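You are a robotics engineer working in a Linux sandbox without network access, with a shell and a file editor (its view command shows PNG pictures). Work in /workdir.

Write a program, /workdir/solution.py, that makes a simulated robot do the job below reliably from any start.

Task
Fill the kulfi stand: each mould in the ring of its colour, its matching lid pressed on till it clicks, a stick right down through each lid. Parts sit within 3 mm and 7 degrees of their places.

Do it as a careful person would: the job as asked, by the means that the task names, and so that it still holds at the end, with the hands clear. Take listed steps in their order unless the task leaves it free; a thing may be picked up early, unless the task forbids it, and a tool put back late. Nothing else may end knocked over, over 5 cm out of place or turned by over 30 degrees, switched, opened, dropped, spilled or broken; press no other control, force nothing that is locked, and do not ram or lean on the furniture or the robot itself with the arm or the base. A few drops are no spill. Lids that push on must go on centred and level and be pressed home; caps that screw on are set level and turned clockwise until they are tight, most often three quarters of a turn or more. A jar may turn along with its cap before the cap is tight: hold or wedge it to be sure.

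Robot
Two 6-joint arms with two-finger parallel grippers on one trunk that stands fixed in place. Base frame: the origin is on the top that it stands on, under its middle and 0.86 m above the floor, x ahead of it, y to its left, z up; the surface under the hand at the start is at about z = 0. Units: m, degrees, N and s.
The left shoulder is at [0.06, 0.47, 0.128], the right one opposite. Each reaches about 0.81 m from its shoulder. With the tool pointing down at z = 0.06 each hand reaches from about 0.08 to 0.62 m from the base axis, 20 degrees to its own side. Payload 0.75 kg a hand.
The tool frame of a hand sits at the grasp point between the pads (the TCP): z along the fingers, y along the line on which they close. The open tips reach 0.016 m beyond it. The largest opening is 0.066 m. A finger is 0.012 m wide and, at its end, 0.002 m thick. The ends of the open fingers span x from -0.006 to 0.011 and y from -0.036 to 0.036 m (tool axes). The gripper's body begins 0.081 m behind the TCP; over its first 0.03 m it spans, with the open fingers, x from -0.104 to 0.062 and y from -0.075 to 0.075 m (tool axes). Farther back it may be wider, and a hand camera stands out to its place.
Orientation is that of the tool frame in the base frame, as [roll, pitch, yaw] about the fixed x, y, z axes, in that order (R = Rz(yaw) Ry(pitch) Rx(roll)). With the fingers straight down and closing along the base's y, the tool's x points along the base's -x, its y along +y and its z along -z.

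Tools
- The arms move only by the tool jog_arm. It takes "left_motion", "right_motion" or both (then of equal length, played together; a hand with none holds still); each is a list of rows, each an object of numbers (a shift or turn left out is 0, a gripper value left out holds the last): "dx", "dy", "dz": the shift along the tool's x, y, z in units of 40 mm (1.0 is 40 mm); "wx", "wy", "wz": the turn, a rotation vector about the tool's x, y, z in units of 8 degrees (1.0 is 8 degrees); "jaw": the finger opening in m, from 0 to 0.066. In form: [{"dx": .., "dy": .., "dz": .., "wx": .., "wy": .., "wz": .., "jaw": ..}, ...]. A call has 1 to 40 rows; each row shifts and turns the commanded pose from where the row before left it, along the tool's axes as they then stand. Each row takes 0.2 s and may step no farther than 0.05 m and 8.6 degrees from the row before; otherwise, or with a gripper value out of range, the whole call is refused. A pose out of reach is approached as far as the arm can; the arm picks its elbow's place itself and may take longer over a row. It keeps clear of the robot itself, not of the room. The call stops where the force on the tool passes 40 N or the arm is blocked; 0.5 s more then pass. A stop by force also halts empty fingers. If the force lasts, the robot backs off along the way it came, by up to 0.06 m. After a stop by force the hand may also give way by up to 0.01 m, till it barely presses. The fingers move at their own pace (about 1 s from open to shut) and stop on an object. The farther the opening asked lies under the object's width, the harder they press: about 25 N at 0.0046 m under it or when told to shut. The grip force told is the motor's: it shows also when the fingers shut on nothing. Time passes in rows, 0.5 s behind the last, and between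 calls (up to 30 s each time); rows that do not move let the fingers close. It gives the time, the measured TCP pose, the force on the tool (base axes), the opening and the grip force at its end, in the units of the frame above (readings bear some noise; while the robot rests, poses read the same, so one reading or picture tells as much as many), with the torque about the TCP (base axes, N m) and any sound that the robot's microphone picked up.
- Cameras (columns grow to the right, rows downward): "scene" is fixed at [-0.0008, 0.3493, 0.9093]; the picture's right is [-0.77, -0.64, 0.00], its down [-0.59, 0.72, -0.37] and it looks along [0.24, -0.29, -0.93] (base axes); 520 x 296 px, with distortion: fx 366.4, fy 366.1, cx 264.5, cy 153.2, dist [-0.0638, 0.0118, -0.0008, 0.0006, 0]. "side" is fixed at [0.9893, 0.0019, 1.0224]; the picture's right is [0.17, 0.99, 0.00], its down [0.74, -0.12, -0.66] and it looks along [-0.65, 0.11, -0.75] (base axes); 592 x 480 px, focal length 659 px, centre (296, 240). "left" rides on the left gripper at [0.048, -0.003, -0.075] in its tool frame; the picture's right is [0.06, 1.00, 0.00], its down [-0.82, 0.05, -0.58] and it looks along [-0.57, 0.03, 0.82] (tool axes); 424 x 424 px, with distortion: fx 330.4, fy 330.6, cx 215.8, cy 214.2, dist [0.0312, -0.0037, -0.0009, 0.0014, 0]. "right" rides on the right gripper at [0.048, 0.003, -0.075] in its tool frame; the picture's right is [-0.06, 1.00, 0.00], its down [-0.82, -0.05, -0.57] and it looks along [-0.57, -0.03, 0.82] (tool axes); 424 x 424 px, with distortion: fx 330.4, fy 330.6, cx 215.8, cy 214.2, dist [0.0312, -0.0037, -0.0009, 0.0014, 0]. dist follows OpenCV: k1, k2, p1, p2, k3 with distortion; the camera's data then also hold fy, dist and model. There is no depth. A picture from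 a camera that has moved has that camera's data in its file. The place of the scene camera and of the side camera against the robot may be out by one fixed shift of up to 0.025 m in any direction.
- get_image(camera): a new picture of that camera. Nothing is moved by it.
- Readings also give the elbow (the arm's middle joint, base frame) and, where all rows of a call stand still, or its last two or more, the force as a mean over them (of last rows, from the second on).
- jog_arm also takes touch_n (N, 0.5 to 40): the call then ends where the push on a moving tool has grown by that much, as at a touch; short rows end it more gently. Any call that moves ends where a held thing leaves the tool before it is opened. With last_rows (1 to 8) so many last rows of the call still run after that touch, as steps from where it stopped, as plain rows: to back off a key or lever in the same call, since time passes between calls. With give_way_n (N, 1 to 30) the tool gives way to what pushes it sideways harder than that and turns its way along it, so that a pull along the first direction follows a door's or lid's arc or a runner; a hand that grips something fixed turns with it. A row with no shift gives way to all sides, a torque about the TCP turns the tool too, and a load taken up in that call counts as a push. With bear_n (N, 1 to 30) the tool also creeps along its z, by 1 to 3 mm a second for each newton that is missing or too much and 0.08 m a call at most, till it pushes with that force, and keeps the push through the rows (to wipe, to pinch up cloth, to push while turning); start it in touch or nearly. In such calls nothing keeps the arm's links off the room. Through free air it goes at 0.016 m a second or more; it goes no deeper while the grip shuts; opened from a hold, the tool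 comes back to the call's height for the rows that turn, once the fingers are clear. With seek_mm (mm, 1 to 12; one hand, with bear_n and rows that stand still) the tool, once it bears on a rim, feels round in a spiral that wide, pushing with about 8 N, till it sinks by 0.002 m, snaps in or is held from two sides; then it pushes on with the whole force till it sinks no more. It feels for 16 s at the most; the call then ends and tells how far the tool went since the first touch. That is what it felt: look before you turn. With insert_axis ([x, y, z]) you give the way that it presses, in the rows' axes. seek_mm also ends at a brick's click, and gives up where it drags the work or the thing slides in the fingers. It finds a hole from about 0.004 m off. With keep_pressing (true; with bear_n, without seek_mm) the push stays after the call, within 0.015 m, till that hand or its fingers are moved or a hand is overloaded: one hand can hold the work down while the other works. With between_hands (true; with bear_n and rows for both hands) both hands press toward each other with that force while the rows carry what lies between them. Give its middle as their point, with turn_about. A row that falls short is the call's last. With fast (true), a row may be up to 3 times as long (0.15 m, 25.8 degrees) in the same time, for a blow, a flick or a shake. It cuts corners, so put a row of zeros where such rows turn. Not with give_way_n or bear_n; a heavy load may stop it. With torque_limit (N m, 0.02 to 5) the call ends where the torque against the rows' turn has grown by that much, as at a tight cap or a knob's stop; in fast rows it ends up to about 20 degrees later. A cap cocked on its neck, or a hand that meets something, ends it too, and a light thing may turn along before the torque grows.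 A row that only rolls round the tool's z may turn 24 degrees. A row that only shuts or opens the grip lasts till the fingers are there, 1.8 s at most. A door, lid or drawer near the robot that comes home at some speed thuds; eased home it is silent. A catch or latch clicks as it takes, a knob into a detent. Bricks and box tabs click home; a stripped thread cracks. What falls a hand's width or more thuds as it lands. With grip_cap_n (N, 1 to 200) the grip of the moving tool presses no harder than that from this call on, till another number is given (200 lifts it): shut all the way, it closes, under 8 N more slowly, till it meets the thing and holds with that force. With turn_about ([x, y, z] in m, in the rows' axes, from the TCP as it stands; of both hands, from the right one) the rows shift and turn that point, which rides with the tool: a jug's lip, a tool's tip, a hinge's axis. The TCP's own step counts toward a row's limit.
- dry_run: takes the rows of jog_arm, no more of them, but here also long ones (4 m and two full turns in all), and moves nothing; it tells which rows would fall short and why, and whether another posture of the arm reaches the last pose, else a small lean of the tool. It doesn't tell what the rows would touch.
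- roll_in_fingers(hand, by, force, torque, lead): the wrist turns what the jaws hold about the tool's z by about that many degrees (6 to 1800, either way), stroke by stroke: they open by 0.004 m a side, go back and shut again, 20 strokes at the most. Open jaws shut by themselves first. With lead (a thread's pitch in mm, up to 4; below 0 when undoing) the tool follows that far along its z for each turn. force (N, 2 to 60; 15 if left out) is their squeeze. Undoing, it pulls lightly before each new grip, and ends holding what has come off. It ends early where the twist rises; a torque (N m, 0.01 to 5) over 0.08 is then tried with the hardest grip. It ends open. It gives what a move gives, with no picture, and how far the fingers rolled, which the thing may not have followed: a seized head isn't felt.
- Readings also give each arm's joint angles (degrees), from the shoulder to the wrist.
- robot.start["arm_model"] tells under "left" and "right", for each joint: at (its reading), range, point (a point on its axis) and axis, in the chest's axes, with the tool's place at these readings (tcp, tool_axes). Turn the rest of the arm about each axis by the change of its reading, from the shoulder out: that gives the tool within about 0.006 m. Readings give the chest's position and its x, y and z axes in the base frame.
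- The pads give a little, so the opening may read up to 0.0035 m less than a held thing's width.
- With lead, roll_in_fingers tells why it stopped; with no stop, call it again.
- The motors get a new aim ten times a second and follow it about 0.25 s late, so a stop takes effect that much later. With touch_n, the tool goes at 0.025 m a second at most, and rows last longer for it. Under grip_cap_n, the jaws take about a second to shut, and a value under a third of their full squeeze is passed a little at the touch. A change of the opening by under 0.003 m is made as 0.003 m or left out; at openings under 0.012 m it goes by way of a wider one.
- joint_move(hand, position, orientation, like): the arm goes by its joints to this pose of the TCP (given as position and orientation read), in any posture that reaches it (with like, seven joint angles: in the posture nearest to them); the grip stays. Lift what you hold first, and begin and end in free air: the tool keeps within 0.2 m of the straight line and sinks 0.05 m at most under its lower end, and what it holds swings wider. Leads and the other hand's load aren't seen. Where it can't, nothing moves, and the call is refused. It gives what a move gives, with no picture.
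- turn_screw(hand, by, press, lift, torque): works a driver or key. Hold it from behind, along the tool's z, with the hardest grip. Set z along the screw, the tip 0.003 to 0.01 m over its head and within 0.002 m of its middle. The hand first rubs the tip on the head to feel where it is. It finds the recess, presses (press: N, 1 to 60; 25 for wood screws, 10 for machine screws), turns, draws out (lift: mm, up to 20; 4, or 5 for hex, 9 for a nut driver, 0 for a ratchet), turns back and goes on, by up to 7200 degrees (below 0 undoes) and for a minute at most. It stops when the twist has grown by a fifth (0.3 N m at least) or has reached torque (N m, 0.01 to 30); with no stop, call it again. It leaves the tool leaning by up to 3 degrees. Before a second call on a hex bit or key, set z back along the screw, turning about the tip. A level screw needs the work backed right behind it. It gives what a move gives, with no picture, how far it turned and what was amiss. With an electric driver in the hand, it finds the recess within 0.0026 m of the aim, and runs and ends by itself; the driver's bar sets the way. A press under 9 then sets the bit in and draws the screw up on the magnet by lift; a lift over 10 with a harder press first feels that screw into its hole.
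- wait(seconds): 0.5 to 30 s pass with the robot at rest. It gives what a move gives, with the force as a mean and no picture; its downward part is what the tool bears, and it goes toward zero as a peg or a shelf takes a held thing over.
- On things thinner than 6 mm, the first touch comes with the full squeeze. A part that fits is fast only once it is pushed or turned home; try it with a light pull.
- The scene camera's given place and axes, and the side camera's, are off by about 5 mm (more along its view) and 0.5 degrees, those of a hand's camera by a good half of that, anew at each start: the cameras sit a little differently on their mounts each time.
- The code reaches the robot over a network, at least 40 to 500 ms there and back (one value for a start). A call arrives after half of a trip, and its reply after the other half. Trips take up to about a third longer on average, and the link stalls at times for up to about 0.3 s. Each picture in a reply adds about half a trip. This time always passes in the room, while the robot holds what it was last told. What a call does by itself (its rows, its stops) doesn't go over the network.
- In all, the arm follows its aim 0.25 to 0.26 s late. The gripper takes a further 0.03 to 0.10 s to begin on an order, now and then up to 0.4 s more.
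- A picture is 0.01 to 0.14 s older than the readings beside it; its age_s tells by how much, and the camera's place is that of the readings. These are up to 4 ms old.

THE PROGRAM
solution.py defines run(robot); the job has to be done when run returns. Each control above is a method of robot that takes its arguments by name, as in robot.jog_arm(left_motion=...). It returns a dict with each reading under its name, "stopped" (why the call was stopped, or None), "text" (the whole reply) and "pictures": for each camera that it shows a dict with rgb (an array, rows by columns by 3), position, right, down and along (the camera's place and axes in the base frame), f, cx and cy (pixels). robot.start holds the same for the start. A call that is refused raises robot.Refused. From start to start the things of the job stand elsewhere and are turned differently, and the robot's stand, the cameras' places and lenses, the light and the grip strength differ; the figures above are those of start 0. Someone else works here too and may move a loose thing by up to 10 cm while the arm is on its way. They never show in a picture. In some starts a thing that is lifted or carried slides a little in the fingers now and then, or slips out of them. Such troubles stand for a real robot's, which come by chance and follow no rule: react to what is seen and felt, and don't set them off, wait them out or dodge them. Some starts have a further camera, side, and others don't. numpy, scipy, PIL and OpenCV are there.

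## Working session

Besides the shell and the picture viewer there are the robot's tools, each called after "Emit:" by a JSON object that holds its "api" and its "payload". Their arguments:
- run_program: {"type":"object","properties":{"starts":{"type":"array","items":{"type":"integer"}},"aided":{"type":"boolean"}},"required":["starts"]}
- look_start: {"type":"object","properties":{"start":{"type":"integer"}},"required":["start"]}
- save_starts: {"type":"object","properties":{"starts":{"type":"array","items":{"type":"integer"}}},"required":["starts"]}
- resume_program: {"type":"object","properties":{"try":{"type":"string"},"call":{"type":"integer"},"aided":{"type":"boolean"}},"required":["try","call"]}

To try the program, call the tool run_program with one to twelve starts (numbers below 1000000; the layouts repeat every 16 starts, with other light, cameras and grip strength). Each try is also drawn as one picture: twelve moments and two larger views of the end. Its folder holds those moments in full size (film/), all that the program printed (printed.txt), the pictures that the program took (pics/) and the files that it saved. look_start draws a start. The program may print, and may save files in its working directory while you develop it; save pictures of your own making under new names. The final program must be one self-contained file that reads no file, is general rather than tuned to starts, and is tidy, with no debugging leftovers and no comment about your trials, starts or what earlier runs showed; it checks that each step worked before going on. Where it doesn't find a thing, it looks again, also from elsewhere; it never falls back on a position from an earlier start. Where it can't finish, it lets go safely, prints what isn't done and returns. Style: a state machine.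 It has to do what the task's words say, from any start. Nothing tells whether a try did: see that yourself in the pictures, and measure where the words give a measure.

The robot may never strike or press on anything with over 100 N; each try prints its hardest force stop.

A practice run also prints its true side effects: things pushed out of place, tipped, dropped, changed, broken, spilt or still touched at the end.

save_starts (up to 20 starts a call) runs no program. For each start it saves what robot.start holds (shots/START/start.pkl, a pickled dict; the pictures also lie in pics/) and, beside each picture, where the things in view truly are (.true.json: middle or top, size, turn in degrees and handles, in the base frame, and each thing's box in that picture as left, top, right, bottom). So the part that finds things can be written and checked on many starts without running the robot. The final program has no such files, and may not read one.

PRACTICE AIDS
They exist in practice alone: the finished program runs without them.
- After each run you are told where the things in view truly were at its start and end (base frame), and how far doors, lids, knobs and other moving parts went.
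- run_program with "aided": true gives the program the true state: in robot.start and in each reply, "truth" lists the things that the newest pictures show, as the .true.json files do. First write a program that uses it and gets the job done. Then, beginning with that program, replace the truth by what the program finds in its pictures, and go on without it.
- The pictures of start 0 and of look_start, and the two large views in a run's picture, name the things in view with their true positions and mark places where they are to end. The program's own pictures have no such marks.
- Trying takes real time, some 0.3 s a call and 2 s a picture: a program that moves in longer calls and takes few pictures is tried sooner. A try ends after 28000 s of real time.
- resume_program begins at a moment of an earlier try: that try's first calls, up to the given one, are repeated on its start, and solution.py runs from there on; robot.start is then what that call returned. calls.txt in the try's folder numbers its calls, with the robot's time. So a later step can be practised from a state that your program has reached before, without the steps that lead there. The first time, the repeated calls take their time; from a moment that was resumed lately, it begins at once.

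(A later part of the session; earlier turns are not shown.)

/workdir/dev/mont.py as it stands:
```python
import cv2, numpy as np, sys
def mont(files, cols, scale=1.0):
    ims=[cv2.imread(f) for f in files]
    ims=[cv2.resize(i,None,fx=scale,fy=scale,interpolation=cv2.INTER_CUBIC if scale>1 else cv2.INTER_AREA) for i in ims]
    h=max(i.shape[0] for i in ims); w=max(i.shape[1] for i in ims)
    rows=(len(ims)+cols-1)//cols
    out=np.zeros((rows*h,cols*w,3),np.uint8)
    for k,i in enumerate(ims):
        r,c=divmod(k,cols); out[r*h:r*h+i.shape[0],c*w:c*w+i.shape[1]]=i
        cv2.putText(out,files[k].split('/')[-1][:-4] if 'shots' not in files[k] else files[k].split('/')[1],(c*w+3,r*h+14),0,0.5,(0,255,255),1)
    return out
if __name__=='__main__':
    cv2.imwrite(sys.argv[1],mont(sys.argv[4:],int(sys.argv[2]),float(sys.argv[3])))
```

Emit:
{"api": "run_program", "payload": {"starts": [0,1,3,4,5,7,8,11], "aided": true}}

```text
start 0: the program ran to its end; ended at 998 s after 538 calls; force stops 0; side effects: none; picture: runs/013_start0/film.png
truly, at the start (base frame, m): red kulfi mould middle [0.213, 0.127, 0.046], turned -23.0 degrees; kulfi stick middle [0.236, -0.025, 0.062], turned -90.0 degrees; yellow kulfi mould middle [0.133, 0.318, 0.018], turned -113.0 degrees; kulfi stick middle [0.296, -0.024, 0.062], turned -90.0 degrees; green kulfi mould middle [0.22, 0.065, 0.046], turned -90.0 degrees; kulfi stick middle [0.356, -0.024, 0.062], turned -90.0 degrees; blue kulfi mould middle [0.184, 0.227, 0.046], turned 148.0 degrees; kulfi stick middle [0.416, -0.024, 0.062], turned -90.0 degrees; red mould lid middle [0.38, 0.39, 0.02], turned 38.0 degrees; yellow mould lid middle [0.481, 0.098, 0.018], turned -116.0 degrees; green mould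 lid middle [0.265, 0.415, 0.02], turned -90.0 degrees; blue mould lid middle [0.396, 0.267, 0.02], turned -85.0 degrees; coconut scraper crank middle [0.46, -0.177, 0.11], turned to 0.0 degrees (shut 0.0, open 360.0); grey parts board middle [0.325, 0.2, 0.024], turned -90.0 degrees; kulfi stand middle [0.32, 0.2, 0.032], turned -90.0 degrees; lime press lever middle [0.655, 0.38, 0.307], turned to 100.0 degrees (shut 0.0, open 100.0)
truly, at the end (base frame, m): red kulfi mould middle [0.32, 0.302, 0.055], turned 17.0 degrees; kulfi stick middle [0.236, -0.025, 0.062], turned -90.0 degrees; yellow kulfi mould middle [0.259, 0.181, 0.026], turned 170.0 degrees; kulfi stick middle [0.433, 0.05, 0.013], turned 67.0 degrees; green kulfi mould middle [0.319, 0.166, 0.055], turned -68.0 degrees; kulfi stick middle [0.319, 0.167, 0.08], turned -77.0 degrees; blue kulfi mould middle [0.319, 0.098, 0.055], turned 152.0 degrees; kulfi stick middle [0.32, 0.302, 0.08], turned -76.0 degrees; red mould lid middle [0.32, 0.302, 0.095], turned 47.0 degrees; yellow mould lid middle [0.482, 0.098, 0.018], turned -115.0 degrees; green mould lid middle [0.319, 0.166, 0.095], turned -115.0 degrees; blue mould lid middle [0.319, 0.098, 0.095], turned 11.0 degrees; spice box lid middle [0.3, -0.53, 0.072], turned -90.0 degrees; kulfi stand middle [0.32, 0.2, 0.032], turned -90.0 degrees; grey parts board middle [0.325, 0.2, 0.024], turned -90.0 degrees; round spice box middle [0.3, -0.53, 0.028], turned -90.0 degrees
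truly, parts that move: coconut scraper crank turns from 0 (shut) to 360 (open) degrees: 0 at the start, 0 to 0 on the way, 0 at the end; lime press lever turns from 0 (shut) to 100 (open) degrees: 100 at the start, 100 to 100 on the way, 100 at the end; coffee mill crank turns from 0 (shut) to 360 (open) degrees: 0 at the start, 0 to 0 on the way, 0 at the end
approach: the yellow mould cannot be reached
approach: the yellow mould cannot be reached
approach: the yellow mould cannot be reached
approach: the yellow mould cannot be reached
approach: the yellow mould cannot be reached
set_down: the red lid does not go down
set_down: the green lid does not go down
set_down: the green lid does not go down
set_down: the green lid does not go down
set_down: the stick does not go in
set_down: the stick does not go down
set_down: the stick does not go down
set_down: the stick does not go in
set_down: the stick does not go down
set_down: the stick does not go in
set_down: the stick cannot be made out in the fingers
carry: the stick cannot be made out in the fingers
carry: the stick cannot be made out in the fingers
carry: the stick cannot be made out in the fingers
set_down: the stick has turned in the fingers
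Not done: the mould at the yellow ring, the lid at the yellow ring, the stick at the blue ring, the stick at the yellow ring

start 1: the program ran to its end; ended at 858 s after 529 calls; force stops 0; side effects: none; picture: runs/013_start1/film.png
truly, at the start (base frame, m): red kulfi mould middle [0.184, 0.134, 0.046], turned -109.0 degrees; kulfi stick middle [0.236, -0.025, 0.062], turned -90.0 degrees; yellow kulfi mould middle [0.22, 0.335, 0.046], turned -90.0 degrees; kulfi stick middle [0.296, -0.024, 0.062], turned -90.0 degrees; green kulfi mould middle [0.22, 0.065, 0.046], turned -90.0 degrees; kulfi stick middle [0.356, -0.024, 0.062], turned -90.0 degrees; blue kulfi mould middle [0.22, 0.245, 0.046], turned -90.0 degrees; kulfi stick middle [0.416, -0.024, 0.062], turned -90.0 degrees; red mould lid middle [0.368, 0.439, 0.02], turned -80.0 degrees; yellow mould lid middle [0.422, 0.049, 0.02], turned 76.0 degrees; green mould lid middle [0.265, 0.415, 0.02], turned -90.0 degrees; blue mould lid middle [0.482, 0.277, 0.018], turned 76.0 degrees; coconut scraper crank middle [0.46, -0.177, 0.11], turned to 0.0 degrees (shut 0.0, open 360.0); grey parts board middle [0.325, 0.2, 0.024], turned -90.0 degrees; kulfi stand middle [0.32, 0.2, 0.032], turned -90.0 degrees; coconut half middle [0.24, -0.24, 0.025], turned -90.0 degrees
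truly, at the end (base frame, m): red kulfi mould middle [0.32, 0.301, 0.055], turned -65.0 degrees; kulfi stick middle [0.236, -0.025, 0.062], turned -90.0 degrees; yellow kulfi mould middle [0.32, 0.235, 0.055], turned -109.0 degrees; kulfi stick middle [0.32, 0.166, 0.08], turned -68.0 degrees; green kulfi mould middle [0.32, 0.166, 0.055], turned -84.0 degrees; kulfi stick middle [0.32, 0.235, 0.08], turned -66.0 degrees; blue kulfi mould middle [0.32, 0.099, 0.055], turned -96.0 degrees; kulfi stick middle [0.32, 0.302, 0.08], turned -129.0 degrees; red mould lid middle [0.32, 0.301, 0.095], turned -100.0 degrees; yellow mould lid middle [0.32, 0.235, 0.095], turned 107.0 degrees; green mould lid middle [0.32, 0.166, 0.095], turned -126.0 degrees; blue mould lid middle [0.319, 0.099, 0.096], turned -101.0 degrees; spice box lid middle [0.3, -0.53, 0.072], turned -90.0 degrees; kulfi stand middle [0.32, 0.2, 0.032], turned -90.0 degrees; grey parts board middle [0.325, 0.2, 0.024], turned -90.0 degrees; round spice box middle [0.3, -0.53, 0.028], turned -90.0 degrees
truly, parts that move: coconut scraper crank turns from 0 (shut) to 360 (open) degrees: 0 at the start, 0 to 0 on the way, 0 at the end; lime press lever turns from 0 (shut) to 100 (open) degrees: 100 at the start, 100 to 100 on the way, 100 at the end; coffee mill crank turns from 0 (shut) to 360 (open) degrees: 0 at the start, 0 to 0 on the way, 0 at the end
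set_down: the blue lid does not go down
set_down: the blue lid does not go down
set_down: the blue lid does not go down
set_down: the stick does not go in
set_down: the stick does not go in
set_down: the stick does not go in
set_down: the stick does not go in
set_down: the stick does not go in
Not done: the lid at the blue ring, the stick at the blue ring

start 3: the program ran to its end; ended at 744 s after 360 calls; force stops 0; side effects: none; picture: runs/013_start3/film.png
truly, at the start (base frame, m): red kulfi mould middle [0.209, 0.131, 0.046], turned -54.0 degrees; kulfi stick middle [0.236, -0.024, 0.062], turned -90.0 degrees; yellow kulfi mould middle [0.126, 0.294, 0.019], turned 60.0 degrees; kulfi stick middle [0.296, -0.024, 0.062], turned -90.0 degrees; green kulfi mould middle [0.177, 0.008, 0.046], turned 102.0 degrees; kulfi stick middle [0.356, -0.024, 0.062], turned -90.0 degrees; blue kulfi mould middle [0.138, 0.222, 0.019], turned 91.0 degrees; kulfi stick middle [0.416, -0.025, 0.062], turned -90.0 degrees; red mould lid middle [0.375, 0.424, 0.02], turned 70.0 degrees; yellow mould lid middle [0.438, 0.041, 0.02], turned -117.0 degrees; green mould lid middle [0.265, 0.415, 0.02], turned -90.0 degrees; blue mould lid middle [0.461, 0.327, 0.02], turned 70.0 degrees; coconut scraper crank middle [0.46, -0.177, 0.11], turned to 0.0 degrees (shut 0.0, open 360.0); grey parts board middle [0.325, 0.2, 0.024], turned -90.0 degrees; coconut half middle [0.24, -0.24, 0.025], turned -90.0 degrees; kulfi stand middle [0.32, 0.2, 0.032], turned -90.0 degrees
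truly, at the end (base frame, m): red kulfi mould middle [0.32, 0.303, 0.055], turned -21.0 degrees; kulfi stick middle [0.236, -0.024, 0.062], turned -90.0 degrees; yellow kulfi mould middle [0.308, 0.246, 0.073], turned -7.0 degrees; kulfi stick middle [0.296, -0.024, 0.062], turned -90.0 degrees; green kulfi mould middle [0.32, 0.166, 0.055], turned 117.0 degrees; kulfi stick middle [0.321, 0.166, 0.08], turned -89.0 degrees; blue kulfi mould middle [0.185, 0.036, 0.026], turned 174.0 degrees; kulfi stick middle [0.32, 0.302, 0.08], turned -71.0 degrees; red mould lid middle [0.32, 0.303, 0.095], turned 41.0 degrees; yellow mould lid middle [0.438, 0.041, 0.02], turned -117.0 degrees; green mould lid middle [0.32, 0.166, 0.095], turned -113.0 degrees; blue mould lid middle [0.461, 0.327, 0.02], turned 70.0 degrees; spice box lid middle [0.3, -0.53, 0.072], turned -90.0 degrees; kulfi stand middle [0.32, 0.2, 0.032], turned -90.0 degrees; grey parts board middle [0.325, 0.2, 0.024], turned -90.0 degrees; round spice box middle [0.3, -0.53, 0.028], turned -90.0 degrees
truly, parts that move: coconut scraper crank turns from 0 (shut) to 360 (open) degrees: 0 at the start, 0 to 0 on the way, 0 at the end; lime press lever turns from 0 (shut) to 100 (open) degrees: 100 at the start, 100 to 100 on the way, 100 at the end; coffee mill crank turns from 0 (shut) to 360 (open) degrees: 0 at the start, 0 to 0 on the way, 0 at the end
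set_down: the yellow mould has turned in the fingers
set_down: the yellow mould does not go in
set_down: the yellow mould does not go in
set_down: the yellow mould does not go in
set_down: the yellow mould does not go in
set_down: the blue mould does not go in
set_down: the blue mould does not go in
set_down: the blue mould does not go in
set_down: the blue mould does not go in
set_down: the blue mould does not go in
set_down: the stick does not go down
set_down: the stick does not go in
Not done: the mould at the blue ring, the mould at the yellow ring, the lid at the blue ring, the lid at the yellow ring, the stick at the blue ring, the stick at the yellow ring

start 4: the program ran to its end; ended at 840 s after 489 calls; force stops 0; side effects: none; picture: runs/013_start4/film.png
truly, at the start (base frame, m): red kulfi mould middle [0.176, 0.132, 0.046], turned 47.0 degrees; kulfi stick middle [0.236, -0.024, 0.062], turned -90.0 degrees; yellow kulfi mould middle [0.236, 0.31, 0.046], turned -9.0 degrees; kulfi stick middle [0.296, -0.024, 0.062], turned -90.0 degrees; green kulfi mould middle [0.233, 0.038, 0.046], turned -87.0 degrees; kulfi stick middle [0.356, -0.024, 0.062], turned -90.0 degrees; blue kulfi mould middle [0.198, 0.221, 0.046], turned 170.0 degrees; kulfi stick middle [0.416, -0.025, 0.062], turned -90.0 degrees; red mould lid middle [0.355, 0.415, 0.02], turned -90.0 degrees; yellow mould lid middle [0.452, 0.082, 0.02], turned 77.0 degrees; green mould lid middle [0.265, 0.415, 0.02], turned -90.0 degrees; blue mould lid middle [0.442, 0.286, 0.02], turned 105.0 degrees; spice box lid middle [0.3, -0.53, 0.072], turned -90.0 degrees; round spice box middle [0.3, -0.53, 0.028], turned -90.0 degrees; kulfi stand middle [0.32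, 0.2, 0.032], turned -90.0 degrees; peanut meal bowl middle [0.2, -0.34, 0.019], turned -90.0 degrees
truly, at the end (base frame, m): red kulfi mould middle [0.321, 0.301, 0.055], turned 79.0 degrees; kulfi stick middle [0.453, 0.017, 0.013], turned 86.0 degrees; yellow kulfi mould middle [0.32, 0.234, 0.055], turned -25.0 degrees; kulfi stick middle [0.32, 0.167, 0.08], turned -70.0 degrees; green kulfi mould middle [0.32, 0.166, 0.055], turned -80.0 degrees; kulfi stick middle [0.32, 0.234, 0.08], turned -82.0 degrees; blue kulfi mould middle [0.321, 0.097, 0.055], turned 170.0 degrees; kulfi stick middle [0.321, 0.301, 0.08], turned -125.0 degrees; red mould lid middle [0.321, 0.301, 0.095], turned -93.0 degrees; yellow mould lid middle [0.32, 0.234, 0.095], turned -154.0 degrees; green mould lid middle [0.32, 0.166, 0.095], turned -109.0 degrees; blue mould lid middle [0.321, 0.097, 0.095], turned 98.0 degrees; spice box lid middle [0.3, -0.53, 0.072], turned -90.0 degrees; kulfi stand middle [0.32, 0.2, 0.032], turned -90.0 degrees; grey parts board middle [0.325, 0.2, 0.024], turned -90.0 degrees; round spice box middle [0.3, -0.53, 0.028], turned -90.0 degrees
truly, parts that move: lime press lever turns from 0 (shut) to 100 (open) degrees: 100 at the start, 100 to 100 on the way, 100 at the end; coffee mill crank turns from 0 (shut) to 360 (open) degrees: 0 at the start, 0 to 0 on the way, 0 at the end; coconut scraper crank turns from 0 (shut) to 360 (open) degrees: 0 at the start, 0 to 0 on the way, 0 at the end
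set_down: the red lid does not go down
set_down: the red lid does not go down
set_down: the red lid does not go down
set_down: the green lid does not go down
set_down: the green lid does not go down
grip: the blue lid is no longer there
set_down: the blue lid does not go down
set_down: the stick does not go in
set_down: the stick does not go in
set_down: the stick does not go down
recover: out of reach
recover: out of reach
recover: out of reach
recover: out of reach
Not done: the stick at the blue ring

start 5: the program ran to its end; ended at 975 s after 610 calls; force stops 0; side effects: none; picture: runs/013_start5/film.png
truly, at the start (base frame, m): red kulfi mould middle [0.192, 0.152, 0.046], turned -113.0 degrees; kulfi stick middle [0.236, -0.024, 0.062], turned -90.0 degrees; yellow kulfi mould middle [0.186, 0.325, 0.046], turned 116.0 degrees; kulfi stick middle [0.296, -0.024, 0.062], turned -90.0 degrees; green kulfi mould middle [0.223, 0.044, 0.046], turned 21.0 degrees; kulfi stick middle [0.356, -0.024, 0.062], turned -90.0 degrees; blue kulfi mould middle [0.195, 0.229, 0.046], turned 163.0 degrees; kulfi stick middle [0.416, -0.025, 0.062], turned -90.0 degrees; red mould lid middle [0.355, 0.415, 0.02], turned -90.0 degrees; yellow mould lid middle [0.464, 0.114, 0.02], turned -132.0 degrees; green mould lid middle [0.265, 0.415, 0.02], turned -90.0 degrees; blue mould lid middle [0.491, 0.288, 0.016], turned -3.0 degrees; spice box lid middle [0.3, -0.53, 0.072], turned -90.0 degrees; round spice box middle [0.3, -0.53, 0.028], turned -90.0 degrees; peanut meal bowl middle [0.2, -0.34, 0.019], turned -90.0 degrees; kulfi stand middle [0.32, 0.2, 0.032], turned -90.0 degrees
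truly, at the end (base frame, m): red kulfi mould middle [0.32, 0.302, 0.055], turned -77.0 degrees; kulfi stick middle [0.238, 0.097, 0.013], turned -24.0 degrees; yellow kulfi mould middle [0.32, 0.234, 0.055], turned 100.0 degrees; kulfi stick middle [0.265, 0.138, 0.013], turned 175.0 degrees; green kulfi mould middle [0.32, 0.166, 0.055], turned 38.0 degrees; kulfi stick middle [0.32, 0.234, 0.08], turned -71.0 degrees; blue kulfi mould middle [0.32, 0.097, 0.055], turned 155.0 degrees; kulfi stick middle [0.32, 0.302, 0.08], turned -122.0 degrees; red mould lid middle [0.32, 0.302, 0.095], turned -124.0 degrees; yellow mould lid middle [0.32, 0.234, 0.095], turned -55.0 degrees; green mould lid middle [0.32, 0.166, 0.095], turned -114.0 degrees; blue mould lid middle [0.32, 0.097, 0.095], turned -140.0 degrees; spice box lid middle [0.3, -0.53, 0.072], turned -90.0 degrees; kulfi stand middle [0.32, 0.2, 0.032], turned -90.0 degrees; grey parts board middle [0.325, 0.2, 0.024], turned -90.0 degrees; round spice box middle [0.3, -0.53, 0.028], turned -90.0 degrees
truly, parts that move: lime press lever turns from 0 (shut) to 100 (open) degrees: 100 at the start, 100 to 100 on the way, 100 at the end; coffee mill crank turns from 0 (shut) to 360 (open) degrees: 0 at the start, 0 to 0 on the way, 0 at the end; coconut scraper crank turns from 0 (shut) to 360 (open) degrees: 0 at the start, 0 to 0 on the way, 0 at the end
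set_down: the red lid does not go down
set_down: the red lid does not go down
set_down: the red lid does not go down
set_down: the red lid does not go down
set_down: the green lid does not go down
set_down: the green lid does not go down
set_down: the green lid does not go down
set_down: the green lid does not go down
set_down: the blue lid does not go down
set_down: the blue lid does not go down
set_down: the stick does not go in
set_down: the stick does not go in
set_down: the stick does not go in
set_down: the stick does not go in
set_down: the stick does not go down
carry: the stick cannot be made out in the fingers
recover: out of reach
recover: out of reach
recover: out of reach
recover: out of reach
approach: the stick cannot be reached
approach: the stick cannot be reached
approach: the stick cannot be reached
Not done: the stick at the blue ring, the stick at the green ring

start 7: the program ran to its end; ended at 980 s after 440 calls; force stops 0; side effects: none; picture: runs/013_start7/film.png
truly, at the start (base frame, m): red kulfi mould middle [0.12, 0.07, 0.018], turned 85.0 degrees; kulfi stick middle [0.236, -0.074, 0.062], turned -90.0 degrees; yellow kulfi mould middle [0.12, 0.344, 0.018], turned 83.0 degrees; kulfi stick middle [0.296, -0.074, 0.062], turned -90.0 degrees; green kulfi mould middle [0.188, -0.046, 0.046], turned 9.0 degrees; kulfi stick middle [0.356, -0.074, 0.062], turned -90.0 degrees; blue kulfi mould middle [0.208, 0.219, 0.046], turned -147.0 degrees; kulfi stick middle [0.416, -0.075, 0.062], turned -90.0 degrees; red mould lid middle [0.355, 0.365, 0.02], turned -90.0 degrees; yellow mould lid middle [0.45, 0.038, 0.02], turned -159.0 degrees; green mould lid middle [0.265, 0.365, 0.02], turned -90.0 degrees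; blue mould lid middle [0.438, 0.268, 0.02], turned -172.0 degrees; grey parts board middle [0.325, 0.15, 0.024], turned -90.0 degrees; kulfi stand middle [0.32, 0.15, 0.032], turned -90.0 degrees; lime press lever middle [0.655, 0.33, 0.307], turned to 100.0 degrees (shut 0.0, open 100.0); coconut scraper crank middle [0.46, -0.227, 0.11], turned to 0.0 degrees (shut 0.0, open 360.0)
truly, at the end (base frame, m): red kulfi mould middle [0.38, 0.275, 0.047], turned -116.0 degrees; kulfi stick middle [0.236, -0.074, 0.062], turned -90.0 degrees; yellow kulfi mould middle [0.32, 0.184, 0.055], turned -153.0 degrees; kulfi stick middle [0.433, -0.036, 0.013], turned -125.0 degrees; green kulfi mould middle [0.32, 0.115, 0.055], turned 9.0 degrees; kulfi stick middle [0.32, 0.115, 0.08], turned 76.0 degrees; blue kulfi mould middle [0.32, 0.05, 0.057], turned -139.0 degrees; kulfi stick middle [0.32, 0.183, 0.08], turned 46.0 degrees; red mould lid middle [0.355, 0.365, 0.02], turned -90.0 degrees; yellow mould lid middle [0.32, 0.184, 0.095], turned -26.0 degrees; green mould lid middle [0.32, 0.115, 0.095], turned -67.0 degrees; blue mould lid middle [0.315, 0.058, 0.096], turned -27.0 degrees; kulfi stand middle [0.32, 0.15, 0.032], turned -90.0 degrees; spice box lid middle [0.3, -0.58, 0.072], turned -90.0 degrees; grey parts board middle [0.325, 0.15, 0.024], turned -90.0 degrees; round spice box middle [0.3, -0.58, 0.028], turned -90.0 degrees
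truly, parts that move: lime press lever turns from 0 (shut) to 100 (open) degrees: 100 at the start, 100 to 100 on the way, 100 at the end; coconut scraper crank turns from 0 (shut) to 360 (open) degrees: 0 at the start, 0 to 0 on the way, 0 at the end; coffee mill crank turns from 0 (shut) to 360 (open) degrees: 0 at the start, 0 to 0 on the way, 0 at the end; right west serving drawer slides from 0 (shut) to 290 (open) mm: 0 at the start, 0 to 0 on the way, 0 at the end
set_down: the green mould does not go in
carry: the red mould cannot be made out in the fingers
carry: the red mould cannot be made out in the fingers
carry: the red mould cannot be made out in the fingers
carry: the red mould cannot be made out in the fingers
carry: the red mould cannot be made out in the fingers
set_down: the blue lid does not go down
set_down: the stick does not go in
set_down: the stick does not go down
recover: out of reach
recover: out of reach
recover: out of reach
recover: out of reach
set_down: the stick does not go in
set_down: the stick does not go in
set_down: the stick does not go down
set_down: the stick does not go down
set_down: the stick has turned in the fingers
Not done: the mould at the red ring, the lid at the red ring, the stick at the blue ring, the stick at the red ring

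start 8: the program ran to its end; ended at 843 s after 391 calls; force stops 0; side effects: none; picture: runs/013_start8/film.png
truly, at the start (base frame, m): red kulfi mould middle [0.191, 0.151, 0.046], turned 57.0 degrees; kulfi stick middle [0.236, -0.024, 0.062], turned -90.0 degrees; yellow kulfi mould middle [0.115, 0.339, 0.019], turned -22.0 degrees; kulfi stick middle [0.296, -0.024, 0.062], turned -90.0 degrees; green kulfi mould middle [0.203, 0.079, 0.046], turned 76.0 degrees; kulfi stick middle [0.356, -0.024, 0.062], turned -90.0 degrees; blue kulfi mould middle [0.13, 0.248, 0.018], turned -93.0 degrees; kulfi stick middle [0.416, -0.025, 0.062], turned -90.0 degrees; red mould lid middle [0.352, 0.39, 0.02], turned 92.0 degrees; yellow mould lid middle [0.464, 0.075, 0.02], turned -42.0 degrees; green mould lid middle [0.265, 0.415, 0.02], turned -90.0 degrees; blue mould lid middle [0.445, 0.368, 0.02], turned 101.0 degrees; grey parts board middle [0.325, 0.2, 0.024], turned -90.0 degrees; coconut scraper crank middle [0.46, -0.177, 0.11], turned to 0.0 degrees (shut 0.0, open 360.0); kulfi stand middle [0.32, 0.2, 0.032], turned -90.0 degrees; coconut half middle [0.24, -0.24, 0.025], turned -90.0 degrees
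truly, at the end (base frame, m): red kulfi mould middle [0.319, 0.302, 0.055], turned 98.0 degrees; kulfi stick middle [0.236, -0.024, 0.062], turned -90.0 degrees; yellow kulfi mould middle [0.301, 0.249, 0.073], turned 31.0 degrees; kulfi stick middle [0.296, -0.024, 0.062], turned -90.0 degrees; green kulfi mould middle [0.32, 0.166, 0.055], turned 97.0 degrees; kulfi stick middle [0.356, -0.024, 0.062], turned -90.0 degrees; blue kulfi mould middle [0.32, 0.099, 0.057], turned 121.0 degrees; kulfi stick middle [0.32, 0.167, 0.08], turned 50.0 degrees; red mould lid middle [0.319, 0.302, 0.095], turned -179.0 degrees; yellow mould lid middle [0.464, 0.075, 0.02], turned -42.0 degrees; green mould lid middle [0.32, 0.166, 0.095], turned -135.0 degrees; blue mould lid middle [0.445, 0.368, 0.02], turned 101.0 degrees; spice box lid middle [0.3, -0.53, 0.072], turned -90.0 degrees; kulfi stand middle [0.32, 0.2, 0.032], turned -90.0 degrees; grey parts board middle [0.325, 0.2, 0.024], turned -90.0 degrees; round spice box middle [0.3, -0.53, 0.028], turned -90.0 degrees
truly, parts that move: coconut scraper crank turns from 0 (shut) to 360 (open) degrees: 0 at the start, 0 to 0 on the way, 0 at the end; lime press lever turns from 0 (shut) to 100 (open) degrees: 100 at the start, 100 to 100 on the way, 100 at the end; coffee mill crank turns from 0 (shut) to 360 (open) degrees: 0 at the start, 0 to 0 on the way, 0 at the end
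set_down: the yellow mould does not go in
set_down: the yellow mould does not go in
set_down: the yellow mould does not go in
set_down: the yellow mould does not go in
set_down: the blue mould does not go in
set_down: the blue mould does not go in
set_down: the blue mould does not go in
set_down: the blue mould does not go in
set_down: the blue mould does not go in
grip: out of reach
recover: out of reach
recover: out of reach
recover: out of reach
recover: out of reach
set_down: the stick does not go down
Not done: the mould at the blue ring, the mould at the yellow ring, the lid at the blue ring, the lid at the yellow ring, the stick at the blue ring, the stick at the yellow ring, the stick at the red ring

start 11: the program ran to its end; ended at 823 s after 482 calls; force stops 0; side effects: none; picture: runs/013_start11/film.png
truly, at the start (base frame, m): red kulfi mould middle [0.216, 0.135, 0.046], turned -19.0 degrees; kulfi stick middle [0.236, -0.024, 0.062], turned -90.0 degrees; yellow kulfi mould middle [0.181, 0.324, 0.046], turned 107.0 degrees; kulfi stick middle [0.296, -0.024, 0.062], turned -90.0 degrees; green kulfi mould middle [0.235, 0.065, 0.046], turned 150.0 degrees; kulfi stick middle [0.356, -0.024, 0.062], turned -90.0 degrees; blue kulfi mould middle [0.241, 0.219, 0.046], turned 2.0 degrees; kulfi stick middle [0.416, -0.025, 0.062], turned -90.0 degrees; red mould lid middle [0.358, 0.45, 0.02], turned 174.0 degrees; yellow mould lid middle [0.479, 0.041, 0.019], turned -31.0 degrees; green mould lid middle [0.265, 0.415, 0.02], turned -90.0 degrees; blue mould lid middle [0.487, 0.381, 0.017], turned -88.0 degrees; coconut scraper crank middle [0.46, -0.177, 0.11], turned to 0.0 degrees (shut 0.0, open 360.0); kulfi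 stand middle [0.32, 0.2, 0.032], turned -90.0 degrees; coconut half middle [0.24, -0.24, 0.025], turned -90.0 degrees; grey parts board middle [0.325, 0.2, 0.024], turned -90.0 degrees
truly, at the end (base frame, m): red kulfi mould middle [0.321, 0.302, 0.055], turned 19.0 degrees; kulfi stick middle [0.236, -0.024, 0.062], turned -90.0 degrees; yellow kulfi mould middle [0.319, 0.235, 0.055], turned 93.0 degrees; kulfi stick middle [0.32, 0.098, 0.08], turned -9.0 degrees; green kulfi mould middle [0.321, 0.166, 0.055], turned 135.0 degrees; kulfi stick middle [0.321, 0.166, 0.08], turned -75.0 degrees; blue kulfi mould middle [0.32, 0.098, 0.055], turned -24.0 degrees; kulfi stick middle [0.319, 0.235, 0.08], turned -35.0 degrees; red mould lid middle [0.321, 0.302, 0.095], turned 143.0 degrees; yellow mould lid middle [0.319, 0.235, 0.095], turned 114.0 degrees; green mould lid middle [0.321, 0.166, 0.095], turned -117.0 degrees; blue mould lid middle [0.32, 0.098, 0.095], turned -40.0 degrees; spice box lid middle [0.3, -0.53, 0.072], turned -90.0 degrees; kulfi stand middle [0.32, 0.2, 0.032], turned -90.0 degrees; grey parts board middle [0.325, 0.2, 0.024], turned -90.0 degrees; round spice box middle [0.3, -0.53, 0.028], turned -90.0 degrees
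truly, parts that move: coconut scraper crank turns from 0 (shut) to 360 (open) degrees: 0 at the start, 0 to 0 on the way, 0 at the end; lime press lever turns from 0 (shut) to 100 (open) degrees: 100 at the start, 100 to 100 on the way, 100 at the end; coffee mill crank turns from 0 (shut) to 360 (open) degrees: 0 at the start, 0 to 0 on the way, 0 at the end
set_down: the red lid does not go down
set_down: the green lid does not go down
set_down: the green lid does not go down
grip: out of reach
recover: out of reach
recover: out of reach
recover: out of reach
recover: out of reach
set_down: the stick does not go in
set_down: the stick does not go down
set_down: the stick does not go down
set_down: the stick does not go in
set_down: the stick does not go in
set_down: the stick does not go in
set_down: the stick does not go down
set_down: the stick does not go in
set_down: the stick does not go in
set_down: the stick cannot be made out in the fingers
set_down: the stick cannot be made out in the fingers
carry: the stick cannot be made out in the fingers
carry: the stick cannot be made out in the fingers
Not done: the stick at the blue ring, the stick at the red ring
```

```bash
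cd /workdir; awk '/SET_DOWN \(.lid., .red/{c++} c==1' runs/013_start5/log.txt | head -50 | cut -c1-190
```

```text
123  198 SET_DOWN ('lid', 'red') 1
124  200      mv 4 [327.9 302.7 124.7] hd -30 ln 0 lead [-1.1  0.2 -2. ] F [0.7 0.8 2.1] gap 15.0 q 
125  200     fit red lid mid [325.  305.  109.1] ax [-0.1 -0.1 57.3] moved [-0.  -0.   0.1] seen 0.36 q 0.95 | err [0.1 0.8 1.1] tilt 0/0
125  200     fit red lid mid [325.  305.  109.1] ax [-0.2 -0.  57.3] moved [-1.   0.5  0. ] seen 0.36 q 0.95 | err [0.1 0.8 1.1] tilt 0/0
125  200     fit red lid mid [325.  305.  109.1] ax [-0.1 -0.1 57.3] moved [ 0.9 -0.5 -0.1] seen 0.36 q 0.95 | err [0.1 0.8 1.1] tilt 0/0
126  202      mv 2 [327.7 302.7 124.2] hd -30 ln -0 lead [-0.9 -0.1 -1.7] F [-0.2  0.   0.3] gap 15.0 q 
127  203      mv 2 [328.  302.7 123.4] hd -30 ln -0 lead [-1.4 -1.2 -0.9] F [-2.6  0.1  1. ] gap 15.0 q 
128  204      mv 2 [327.4 302.  123.7] hd -30 ln -0 lead [-1.1 -1.6 -1.2] F [-0.3  1.3  0.7] gap 15.0 q 
129  204      mv 2 [327.3 301.9 123.5] hd -30 ln -0 lead [-0.9 -2.  -1. ] F [-1.4  1.3 -0.2] gap 15.0 q 
130  206      mv 2 [326.7 300.9 122.8] hd -30 ln -0 lead [-0.1 -1.5 -0.3] F [-1.2  1.3  0.1] gap 15.0 q 
131  206      mv 2 [326.8 300.8 122.5] hd -30 ln -0 lead [ 0.6 -1.1  0. ] F [-1.3  0.7  0.5] gap 15.0 q 
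131  206     centred: miss [-0.9 -0.4 11.6]
132  208    # jog_arm {'stopped': "stopped in row 5 (left hand): the force on the tool changed by as much as was asked; the commanded pose now lies on the row's line, as far along as the too
132  208     lowered: left 7.6 point [326.3 302.3  92.7]
132  208 !!! set_down: the red lid does not go down
132  208 RECOVER ('lid', 'red') 1
133  209      mv 3 [329.7 299.3 144.5] hd -30 ln 0 lead [ 0.4 -0.2  6.4] F [ 1.1 -0.7 -2.6] gap 15.0 q 
133  209 CARRY ('lid', 'red') 2
134  210      mv 3 [328.2 301.1 146.3] hd -34 ln 0 lead [-1.9  1.9  1.2] F [ 4.3 -2.   0. ] gap 15.0 q 
135  210     fit red lid mid [325.3 303.9 130.9] ax [ 2.7 -1.4 57.2] moved [-0.1  0.1 -0.2] seen 0.42 q 0.97 | err [0.3 0.7 1.9] tilt 3/3
135  210     fit red lid mid [325.3 303.9 130.9] ax [ 2.6 -1.3 57.2] moved [-1.   0.7 -0.2] seen 0.41 q 0.97 | err [0.3 0.7 1.9] tilt 3/3
135  210     fit red lid mid [325.3 303.9 130.9] ax [ 2.7 -1.4 57.2] moved [ 0.8 -0.5 -0.3] seen 0.41 q 0.97 | err [0.3 0.7 1.9] tilt 3/3
```

```bash
cd /workdir && awk '/APPROACH \(.mould., .yellow/{c++} c==1' runs/013_start3/log.txt | head -75 | cut -c1-190
```

```text
 64  145 APPROACH ('mould', 'yellow') 1
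 65  155      mv 38 [ 32.  283.3  73.1] hd -6 ln 51 lead [-0.5  2.1 -1.4] F [-0.5 -0.9  2.1] gap 65.8 q [132, 4, 136, -36, 82, 136]
 66  155    # dry_run {'every row is in reach': ''}
 67  155     still True [99.7 84.3 24.6]
 67  155     fit yellow mould mid [114.  291.2  20.5] ax [-56.8   4.7   6.2] moved [2.1 1.7 1. ] seen 1.00 q 0.95 | err [3.6 6.8 1.5] tilt 84/85
 67  155 TAKE ('mould', 'yellow') 1
 68  158      mv 4 [ 69.1 289.6  48.7] hd -6 ln 50 lead [-2.1  0.6  1. ] F [-2.7 -2.4 -1.5] gap 65.8 q 
 69  158     still True [99.4 91.4 16.5]
 70  160      mv 5 [ 88.2 290.9  30.7] hd -6 ln 50 lead [ 0.9  3.1 -0.9] F [-0.7 -1.7  2.3] gap 65.8 q 
 71  161      mv 2 [ 88.4 291.2  30.6] hd -6 ln 50 lead [ 0.4  3.2 -0.7] F [-0.7 -3.   2.7] gap 65.8 q 
 71  161     centred: miss [ 1.1 -0.8  0.2]
 72  163      mv 1 [ 88.2 291.1  30.2] hd -6 ln 50 lead [ 0.6  3.3 -0.3] F [-4.1 -3.3  4.7] gap 38.7 q 
 73  165      mv 6 [ 88.6 289.7  80. ] hd -7 ln 49 lead [-2.5 -0.9  2.7] F [-0.4  0.  -3.1] gap 38.7 q 
 73  165 CARRY ('mould', 'yellow') 1
 75  175      mv 41 [305.8 217.8 144.3] hd -75 ln -35 lead [ 1.4  1.4 -2.2] F [-0.3 -0.6  1.1] gap 38.7 q [53, 22, 84, -17, 105, -22]
 76  175     fit yellow mould mid [300.9 227.9 118.8] ax [ 7.2 -4.2 56.7] moved [-3.   2.7  1.2] seen 0.65 q 0.95 | err [-2.5  3.4 -0.2] tilt 8/0
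 76  175     fit yellow mould mid [302.8 226.7 118.6] ax [ 3.6 -2.1 57.1] moved [-1.7  3.9  1.2] seen 0.66 q 0.96 | err [-0.6  2.2 -0.4] tilt 4/0
 76  175     fit yellow mould mid [300.1 228.6 118.9] ax [ 8.5 -5.5 56.4] moved [-3.   0.9  1. ] seen 0.65 q 0.94 | err [-3.3  4.1 -0.1] tilt 10/0
 76  175 SET_DOWN ('mould', 'yellow') 1
 77  178      mv 4 [304.9 216.  121.1] hd -75 ln -30 lead [0.6 0.8 6.3] F [ 3.4 -5.4 -0.6] gap 38.7 q 
 78  178     fit yellow mould mid [301.1 225.7  95. ] ax [ 3.9 -2.5 57.1] moved [-1.8  1.   0.2] seen 0.66 q 0.95 | err [-4.2  4.2  0. ] tilt 5/8
 78  178     fit yellow mould mid [301.5 225.1  94.9] ax [ 3.2 -1.3 57.2] moved [-2.1  2.8  0.3] seen 0.66 q 0.97 | err [-3.8  3.6 -0.1] tilt 4/8
 78  178     fit yellow mould mid [300.9 226.3  95.1] ax [ 4.2 -3.5 57. ] moved [-1.3 -0.8 -0.2] seen 0.66 q 0.95 | err [-4.4  4.8  0.1] tilt 6/8
 78  178 !!! set_down: the yellow mould has turned in the fingers
 78  178 RECOVER ('mould', 'yellow') 1
 79  181      mv 8 [303.2 216.5 179.4] hd -75 ln -30 lead [ 1.6 -0.9  8.8] F [-0.3 -0.1 -3.2] gap 38.7 q 
 79  181 CARRY ('mould', 'yellow') 2
 80  183      mv 4 [308.5 218.  144.5] hd -71 ln -27 lead [-0.6  0.7  3.2] F [ 3.  -4.8  0.1] gap 38.7 q 
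 81  183     fit yellow mould mid [306.1 226.4 117.7] ax [ 0.5 -0.7 57.3] moved [-0.3  0.4 -0. ] seen 0.66 q 0.98 | err [-4.3  3.9 -0.3] tilt 1/12
 81  183     fit yellow mould mid [306.4 225.9 117.7] ax [ 0.1  0.1 57.3] moved [-0.8  2.2  0.2] seen 0.65 q 0.98 | err [-4.   3.5 -0.3] tilt 0/12
 81  183     fit yellow mould mid [305.9 226.9 117.7] ax [ 0.8 -1.6 57.3] moved [ 0.4 -1.4 -0.5] seen 0.66 q 0.98 | err [-4.4  4.4 -0.3] tilt 2/12
 81  183 SET_DOWN ('mould', 'yellow') 2
 82  185      mv 4 [308.4 216.4 126.2] hd -72 ln -26 lead [-2.4  0.3 -4. ] F [ 0.4 -0.2  2.1] gap 38.7 q 
 83  185     fit yellow mould mid [306.  224.8  99.1] ax [ 0.2  0.  57.3] moved [-0.2  0.   0. ] seen 0.66 q 0.99 | err [-4.4  4.3 -0.9] tilt 0/13
 83  185     fit yellow mould mid [306.2 224.4  99.1] ax [-0.1  0.8 57.3] moved [-0.8  1.9  0.2] seen 0.65 q 0.99 | err [-4.2  3.9 -0.9] tilt 1/13
 83  185     fit yellow mould mid [305.8 225.3  99.1] ax [ 0.5 -0.8 57.3] moved [ 0.5 -1.8 -0.4] seen 0.65 q 0.98 | err [-4.5  4.8 -0.9] tilt 1/13
 83  185     centred: miss [ 0.7  0.3 44.1]
 84  188    # jog_arm {'stopped': "stopped in row 9 (left hand): the force on the tool changed by as much as was asked; the commanded pose now lies on the row's line, as far along as the too
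 84  188     lowered: left 6.2 point [304.4 226.4  52.2]
 84  188 !!! set_down: the yellow mould does not go in
 84  188 RECOVER ('mould', 'yellow') 2
 85  191      mv 8 [305.5 216.8 179.3] hd -71 ln -26 lead [2.  1.2 8.6] F [ 0.3 -0.2 -4.2] gap 38.4 q 
 85  191 CARRY ('mould', 'yellow') 3
 86  192      mv 3 [310.  216.6 146.9] hd -68 ln -26 lead [-1.7  1.9 -4.7] F [0.7 0.  2.6] gap 38.4 q 
 87  192     fit yellow mould mid [307.1 225.  119.8] ax [-0.4  0.2 57.3] moved [0.2 0.1 0.5] seen 0.66 q 0.98 | err [-4.3  3.5 -1.2] tilt 0/13
 87  192     fit yellow mould mid [307.3 224.4 119.8] ax [-0.8  1.2 57.3] moved [-0.5  1.8  0.7] seen 0.66 q 1.00 | err [-4.1  3.  -1.2] tilt 1/13
 87  192     fit yellow mould mid [306.9 225.4 119.8] ax [-0.1 -0.7 57.3] moved [ 0.9 -1.6  0. ] seen 0.66 q 0.99 | err [-4.5  3.9 -1.2] tilt 1/13
 87  192 SET_DOWN ('mould', 'yellow') 3
 88  195      mv 4 [310.1 214.2 126.7] hd -68 ln -26 lead [-2.5  3.5 -4.9] F [ 1.  -0.2  1.9] gap 38.4 q 
 89  195     fit yellow mould mid [307.  222.7  99.8] ax [ 0.4  0.3 57.3] moved [-0.2 -0.1  0. ] seen 0.66 q 0.99 | err [-4.4  4.2 -1.2] tilt 1/13
 89  195     fit yellow mould mid [307.2 222.3  99.8] ax [-0.   1.1 57.3] moved [-0.9  1.7  0.3] seen 0.66 q 0.99 | err [-4.2  3.8 -1.2] tilt 1/13
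 89  195     fit yellow mould mid [306.7 223.2  99.8] ax [ 0.8 -0.6 57.3] moved [ 0.5 -1.8 -0.4] seen 0.66 q 0.99 | err [-4.7  4.7 -1.2] tilt 1/13
 90  197      mv 2 [308.  216.7 122.8] hd -68 ln -26 lead [-0.9  1.7  0.1] F [ 0.8 -2.2  1.6] gap 38.4 q 
 91  198      mv 2 [308.  216.7 122.6] hd -68 ln -26 lead [0.1 1.6 0.3] F [ 0.8 -1.4  0.6] gap 38.4 q 
 92  199      mv 2 [308.  216.8 122.5] hd -68 ln -26 lead [1.2 1.5 0.4] F [0.  0.6 0.5] gap 38.4 q 
 93  200      mv 2 [308.7 217.7 122.5] hd -68 ln -26 lead [1.5 0.5 0.4] F [-1.7  0.1  1.6] gap 38.4 q 
 93  200     centred: miss [-0.6  1.  41.2]
 94  203    # jog_arm {'stopped': "stopped in row 9 (left hand): the force on the tool changed by as much as was asked; the commanded pose now lies on the row's line, as far along as the too
 94  203     lowered: left 6.9 point [305.9 224.1  52.9]
 94  203 !!! set_down: the yellow mould does not go in
 94  203 RECOVER ('mould', 'yellow') 3
 95  206      mv 8 [308.2 218.8 178.7] hd -68 ln -27 lead [ 2.  -2.4  8.9] F [ 0.1 -1.  -4.2] gap 38.4 q 
 95  206 CARRY ('mould', 'yellow') 4
 96  207      mv 3 [307.8 218.  146.9] hd -69 ln -26 lead [-0.9 -1.3 -5.2] F [0.6 0.  2.1] gap 38.4 q 
 97  207     fit yellow mould mid [305.3 226.5 120.7] ax [-0.5 -0.1 57.3] moved [0.3 0.1 0.2] seen 0.66 q 0.98 | err [-4.1  4.  -1.3] tilt 0/13
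 97  207     fit yellow mould mid [305.5 226.  120.7] ax [-0.9  0.8 57.3] moved [-0.3  1.8  0.5] seen 0.66 q 1.00 | err [-3.8  3.5 -1.3] tilt 1/13
 97  207     fit yellow mould mid [305.1 227.  120.7] ax [-0.1 -1.  57.3] moved [ 1.  -1.6 -0.3] seen 0.66 q 0.98 | err [-4.3  4.5 -1.3] tilt 1/13
 97  207 SET_DOWN ('mould', 'yellow') 4
 98  210      mv 5 [308.  216.9 124.8] hd -69 ln -27 lead [-1.6 -0.3 -3.4] F [ 1.3 -0.6  2.5] gap 38.4 q 
 99  210     fit yellow mould mid [304.7 224.9  98.5] ax [-0.2 -0.3 57.3] moved [0.  0.1 0. ] seen 0.66 q 0.99 | err [-4.7  4.4 -1.5] tilt 0/13
 99  210     fit yellow mould mid [305.  224.4  98.5] ax [-0.7  0.6 57.3] moved [-0.6  1.8  0.3] seen 0.66 q 0.99 | err [-4.4  3.9 -1.5] tilt 1/13
 99  210     fit yellow mould mid [304.5 225.4  98.6] ax [ 0.1 -1.2 57.3] moved [ 0.7 -1.6 -0.5] seen 0.66 q 0.98 | err [-4.9  4.9 -1.4] tilt 1/13
 99  210     centred: miss [-0.4  0.6 43.5]
100  213    # jog_arm {'stopped': "stopped in row 10 (left hand): the force on the tool changed by as much as was asked; the commanded pose now lies on the row's line, as far along as the to
100  213     lowered: left 6.1 point [305.2 226.4  52.1]
```

```bash
cd /workdir && ls runs/013_start3/ | head -40 | tr '\n' ' '; python3 dev/mont.py /tmp/m.png 3 0.75 runs/013_start3/a067* runs/013_start3/a069* runs/013_start3/a076* runs/013_start3/a083* $(ls runs/013_start7/a*carry.jpg | sed -n '4p;5p')
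```

```text
a003_survey.jpg a005_survey.jpg a007_survey.jpg a009_survey.jpg a011_survey.jpg a013_survey.jpg a015_survey.jpg a017_survey.jpg a019_survey.jpg a022_approach.jpg a024_take.jpg a029_carry.jpg a031_set_down.jpg a041_check.jpg a044_approach.jpg a046_take.jpg a051_carry.jpg a053_set_down.jpg a064_check.jpg a067_approach.jpg a069_take.jpg a076_carry.jpg a078_set_down.jpg a081_carry.jpg a083_set_down.jpg a087_carry.jpg a089_set_down.jpg a097_carry.jpg a099_set_down.jpg a103_carry.jpg a105_set_down.jpg a111_survey.jpg a113_survey.jpg a115_survey.jpg a117_survey.jpg a119_survey.jpg a121_survey.jpg a123_survey.jpg a125_survey.jpg a127_survey.jpg 
```

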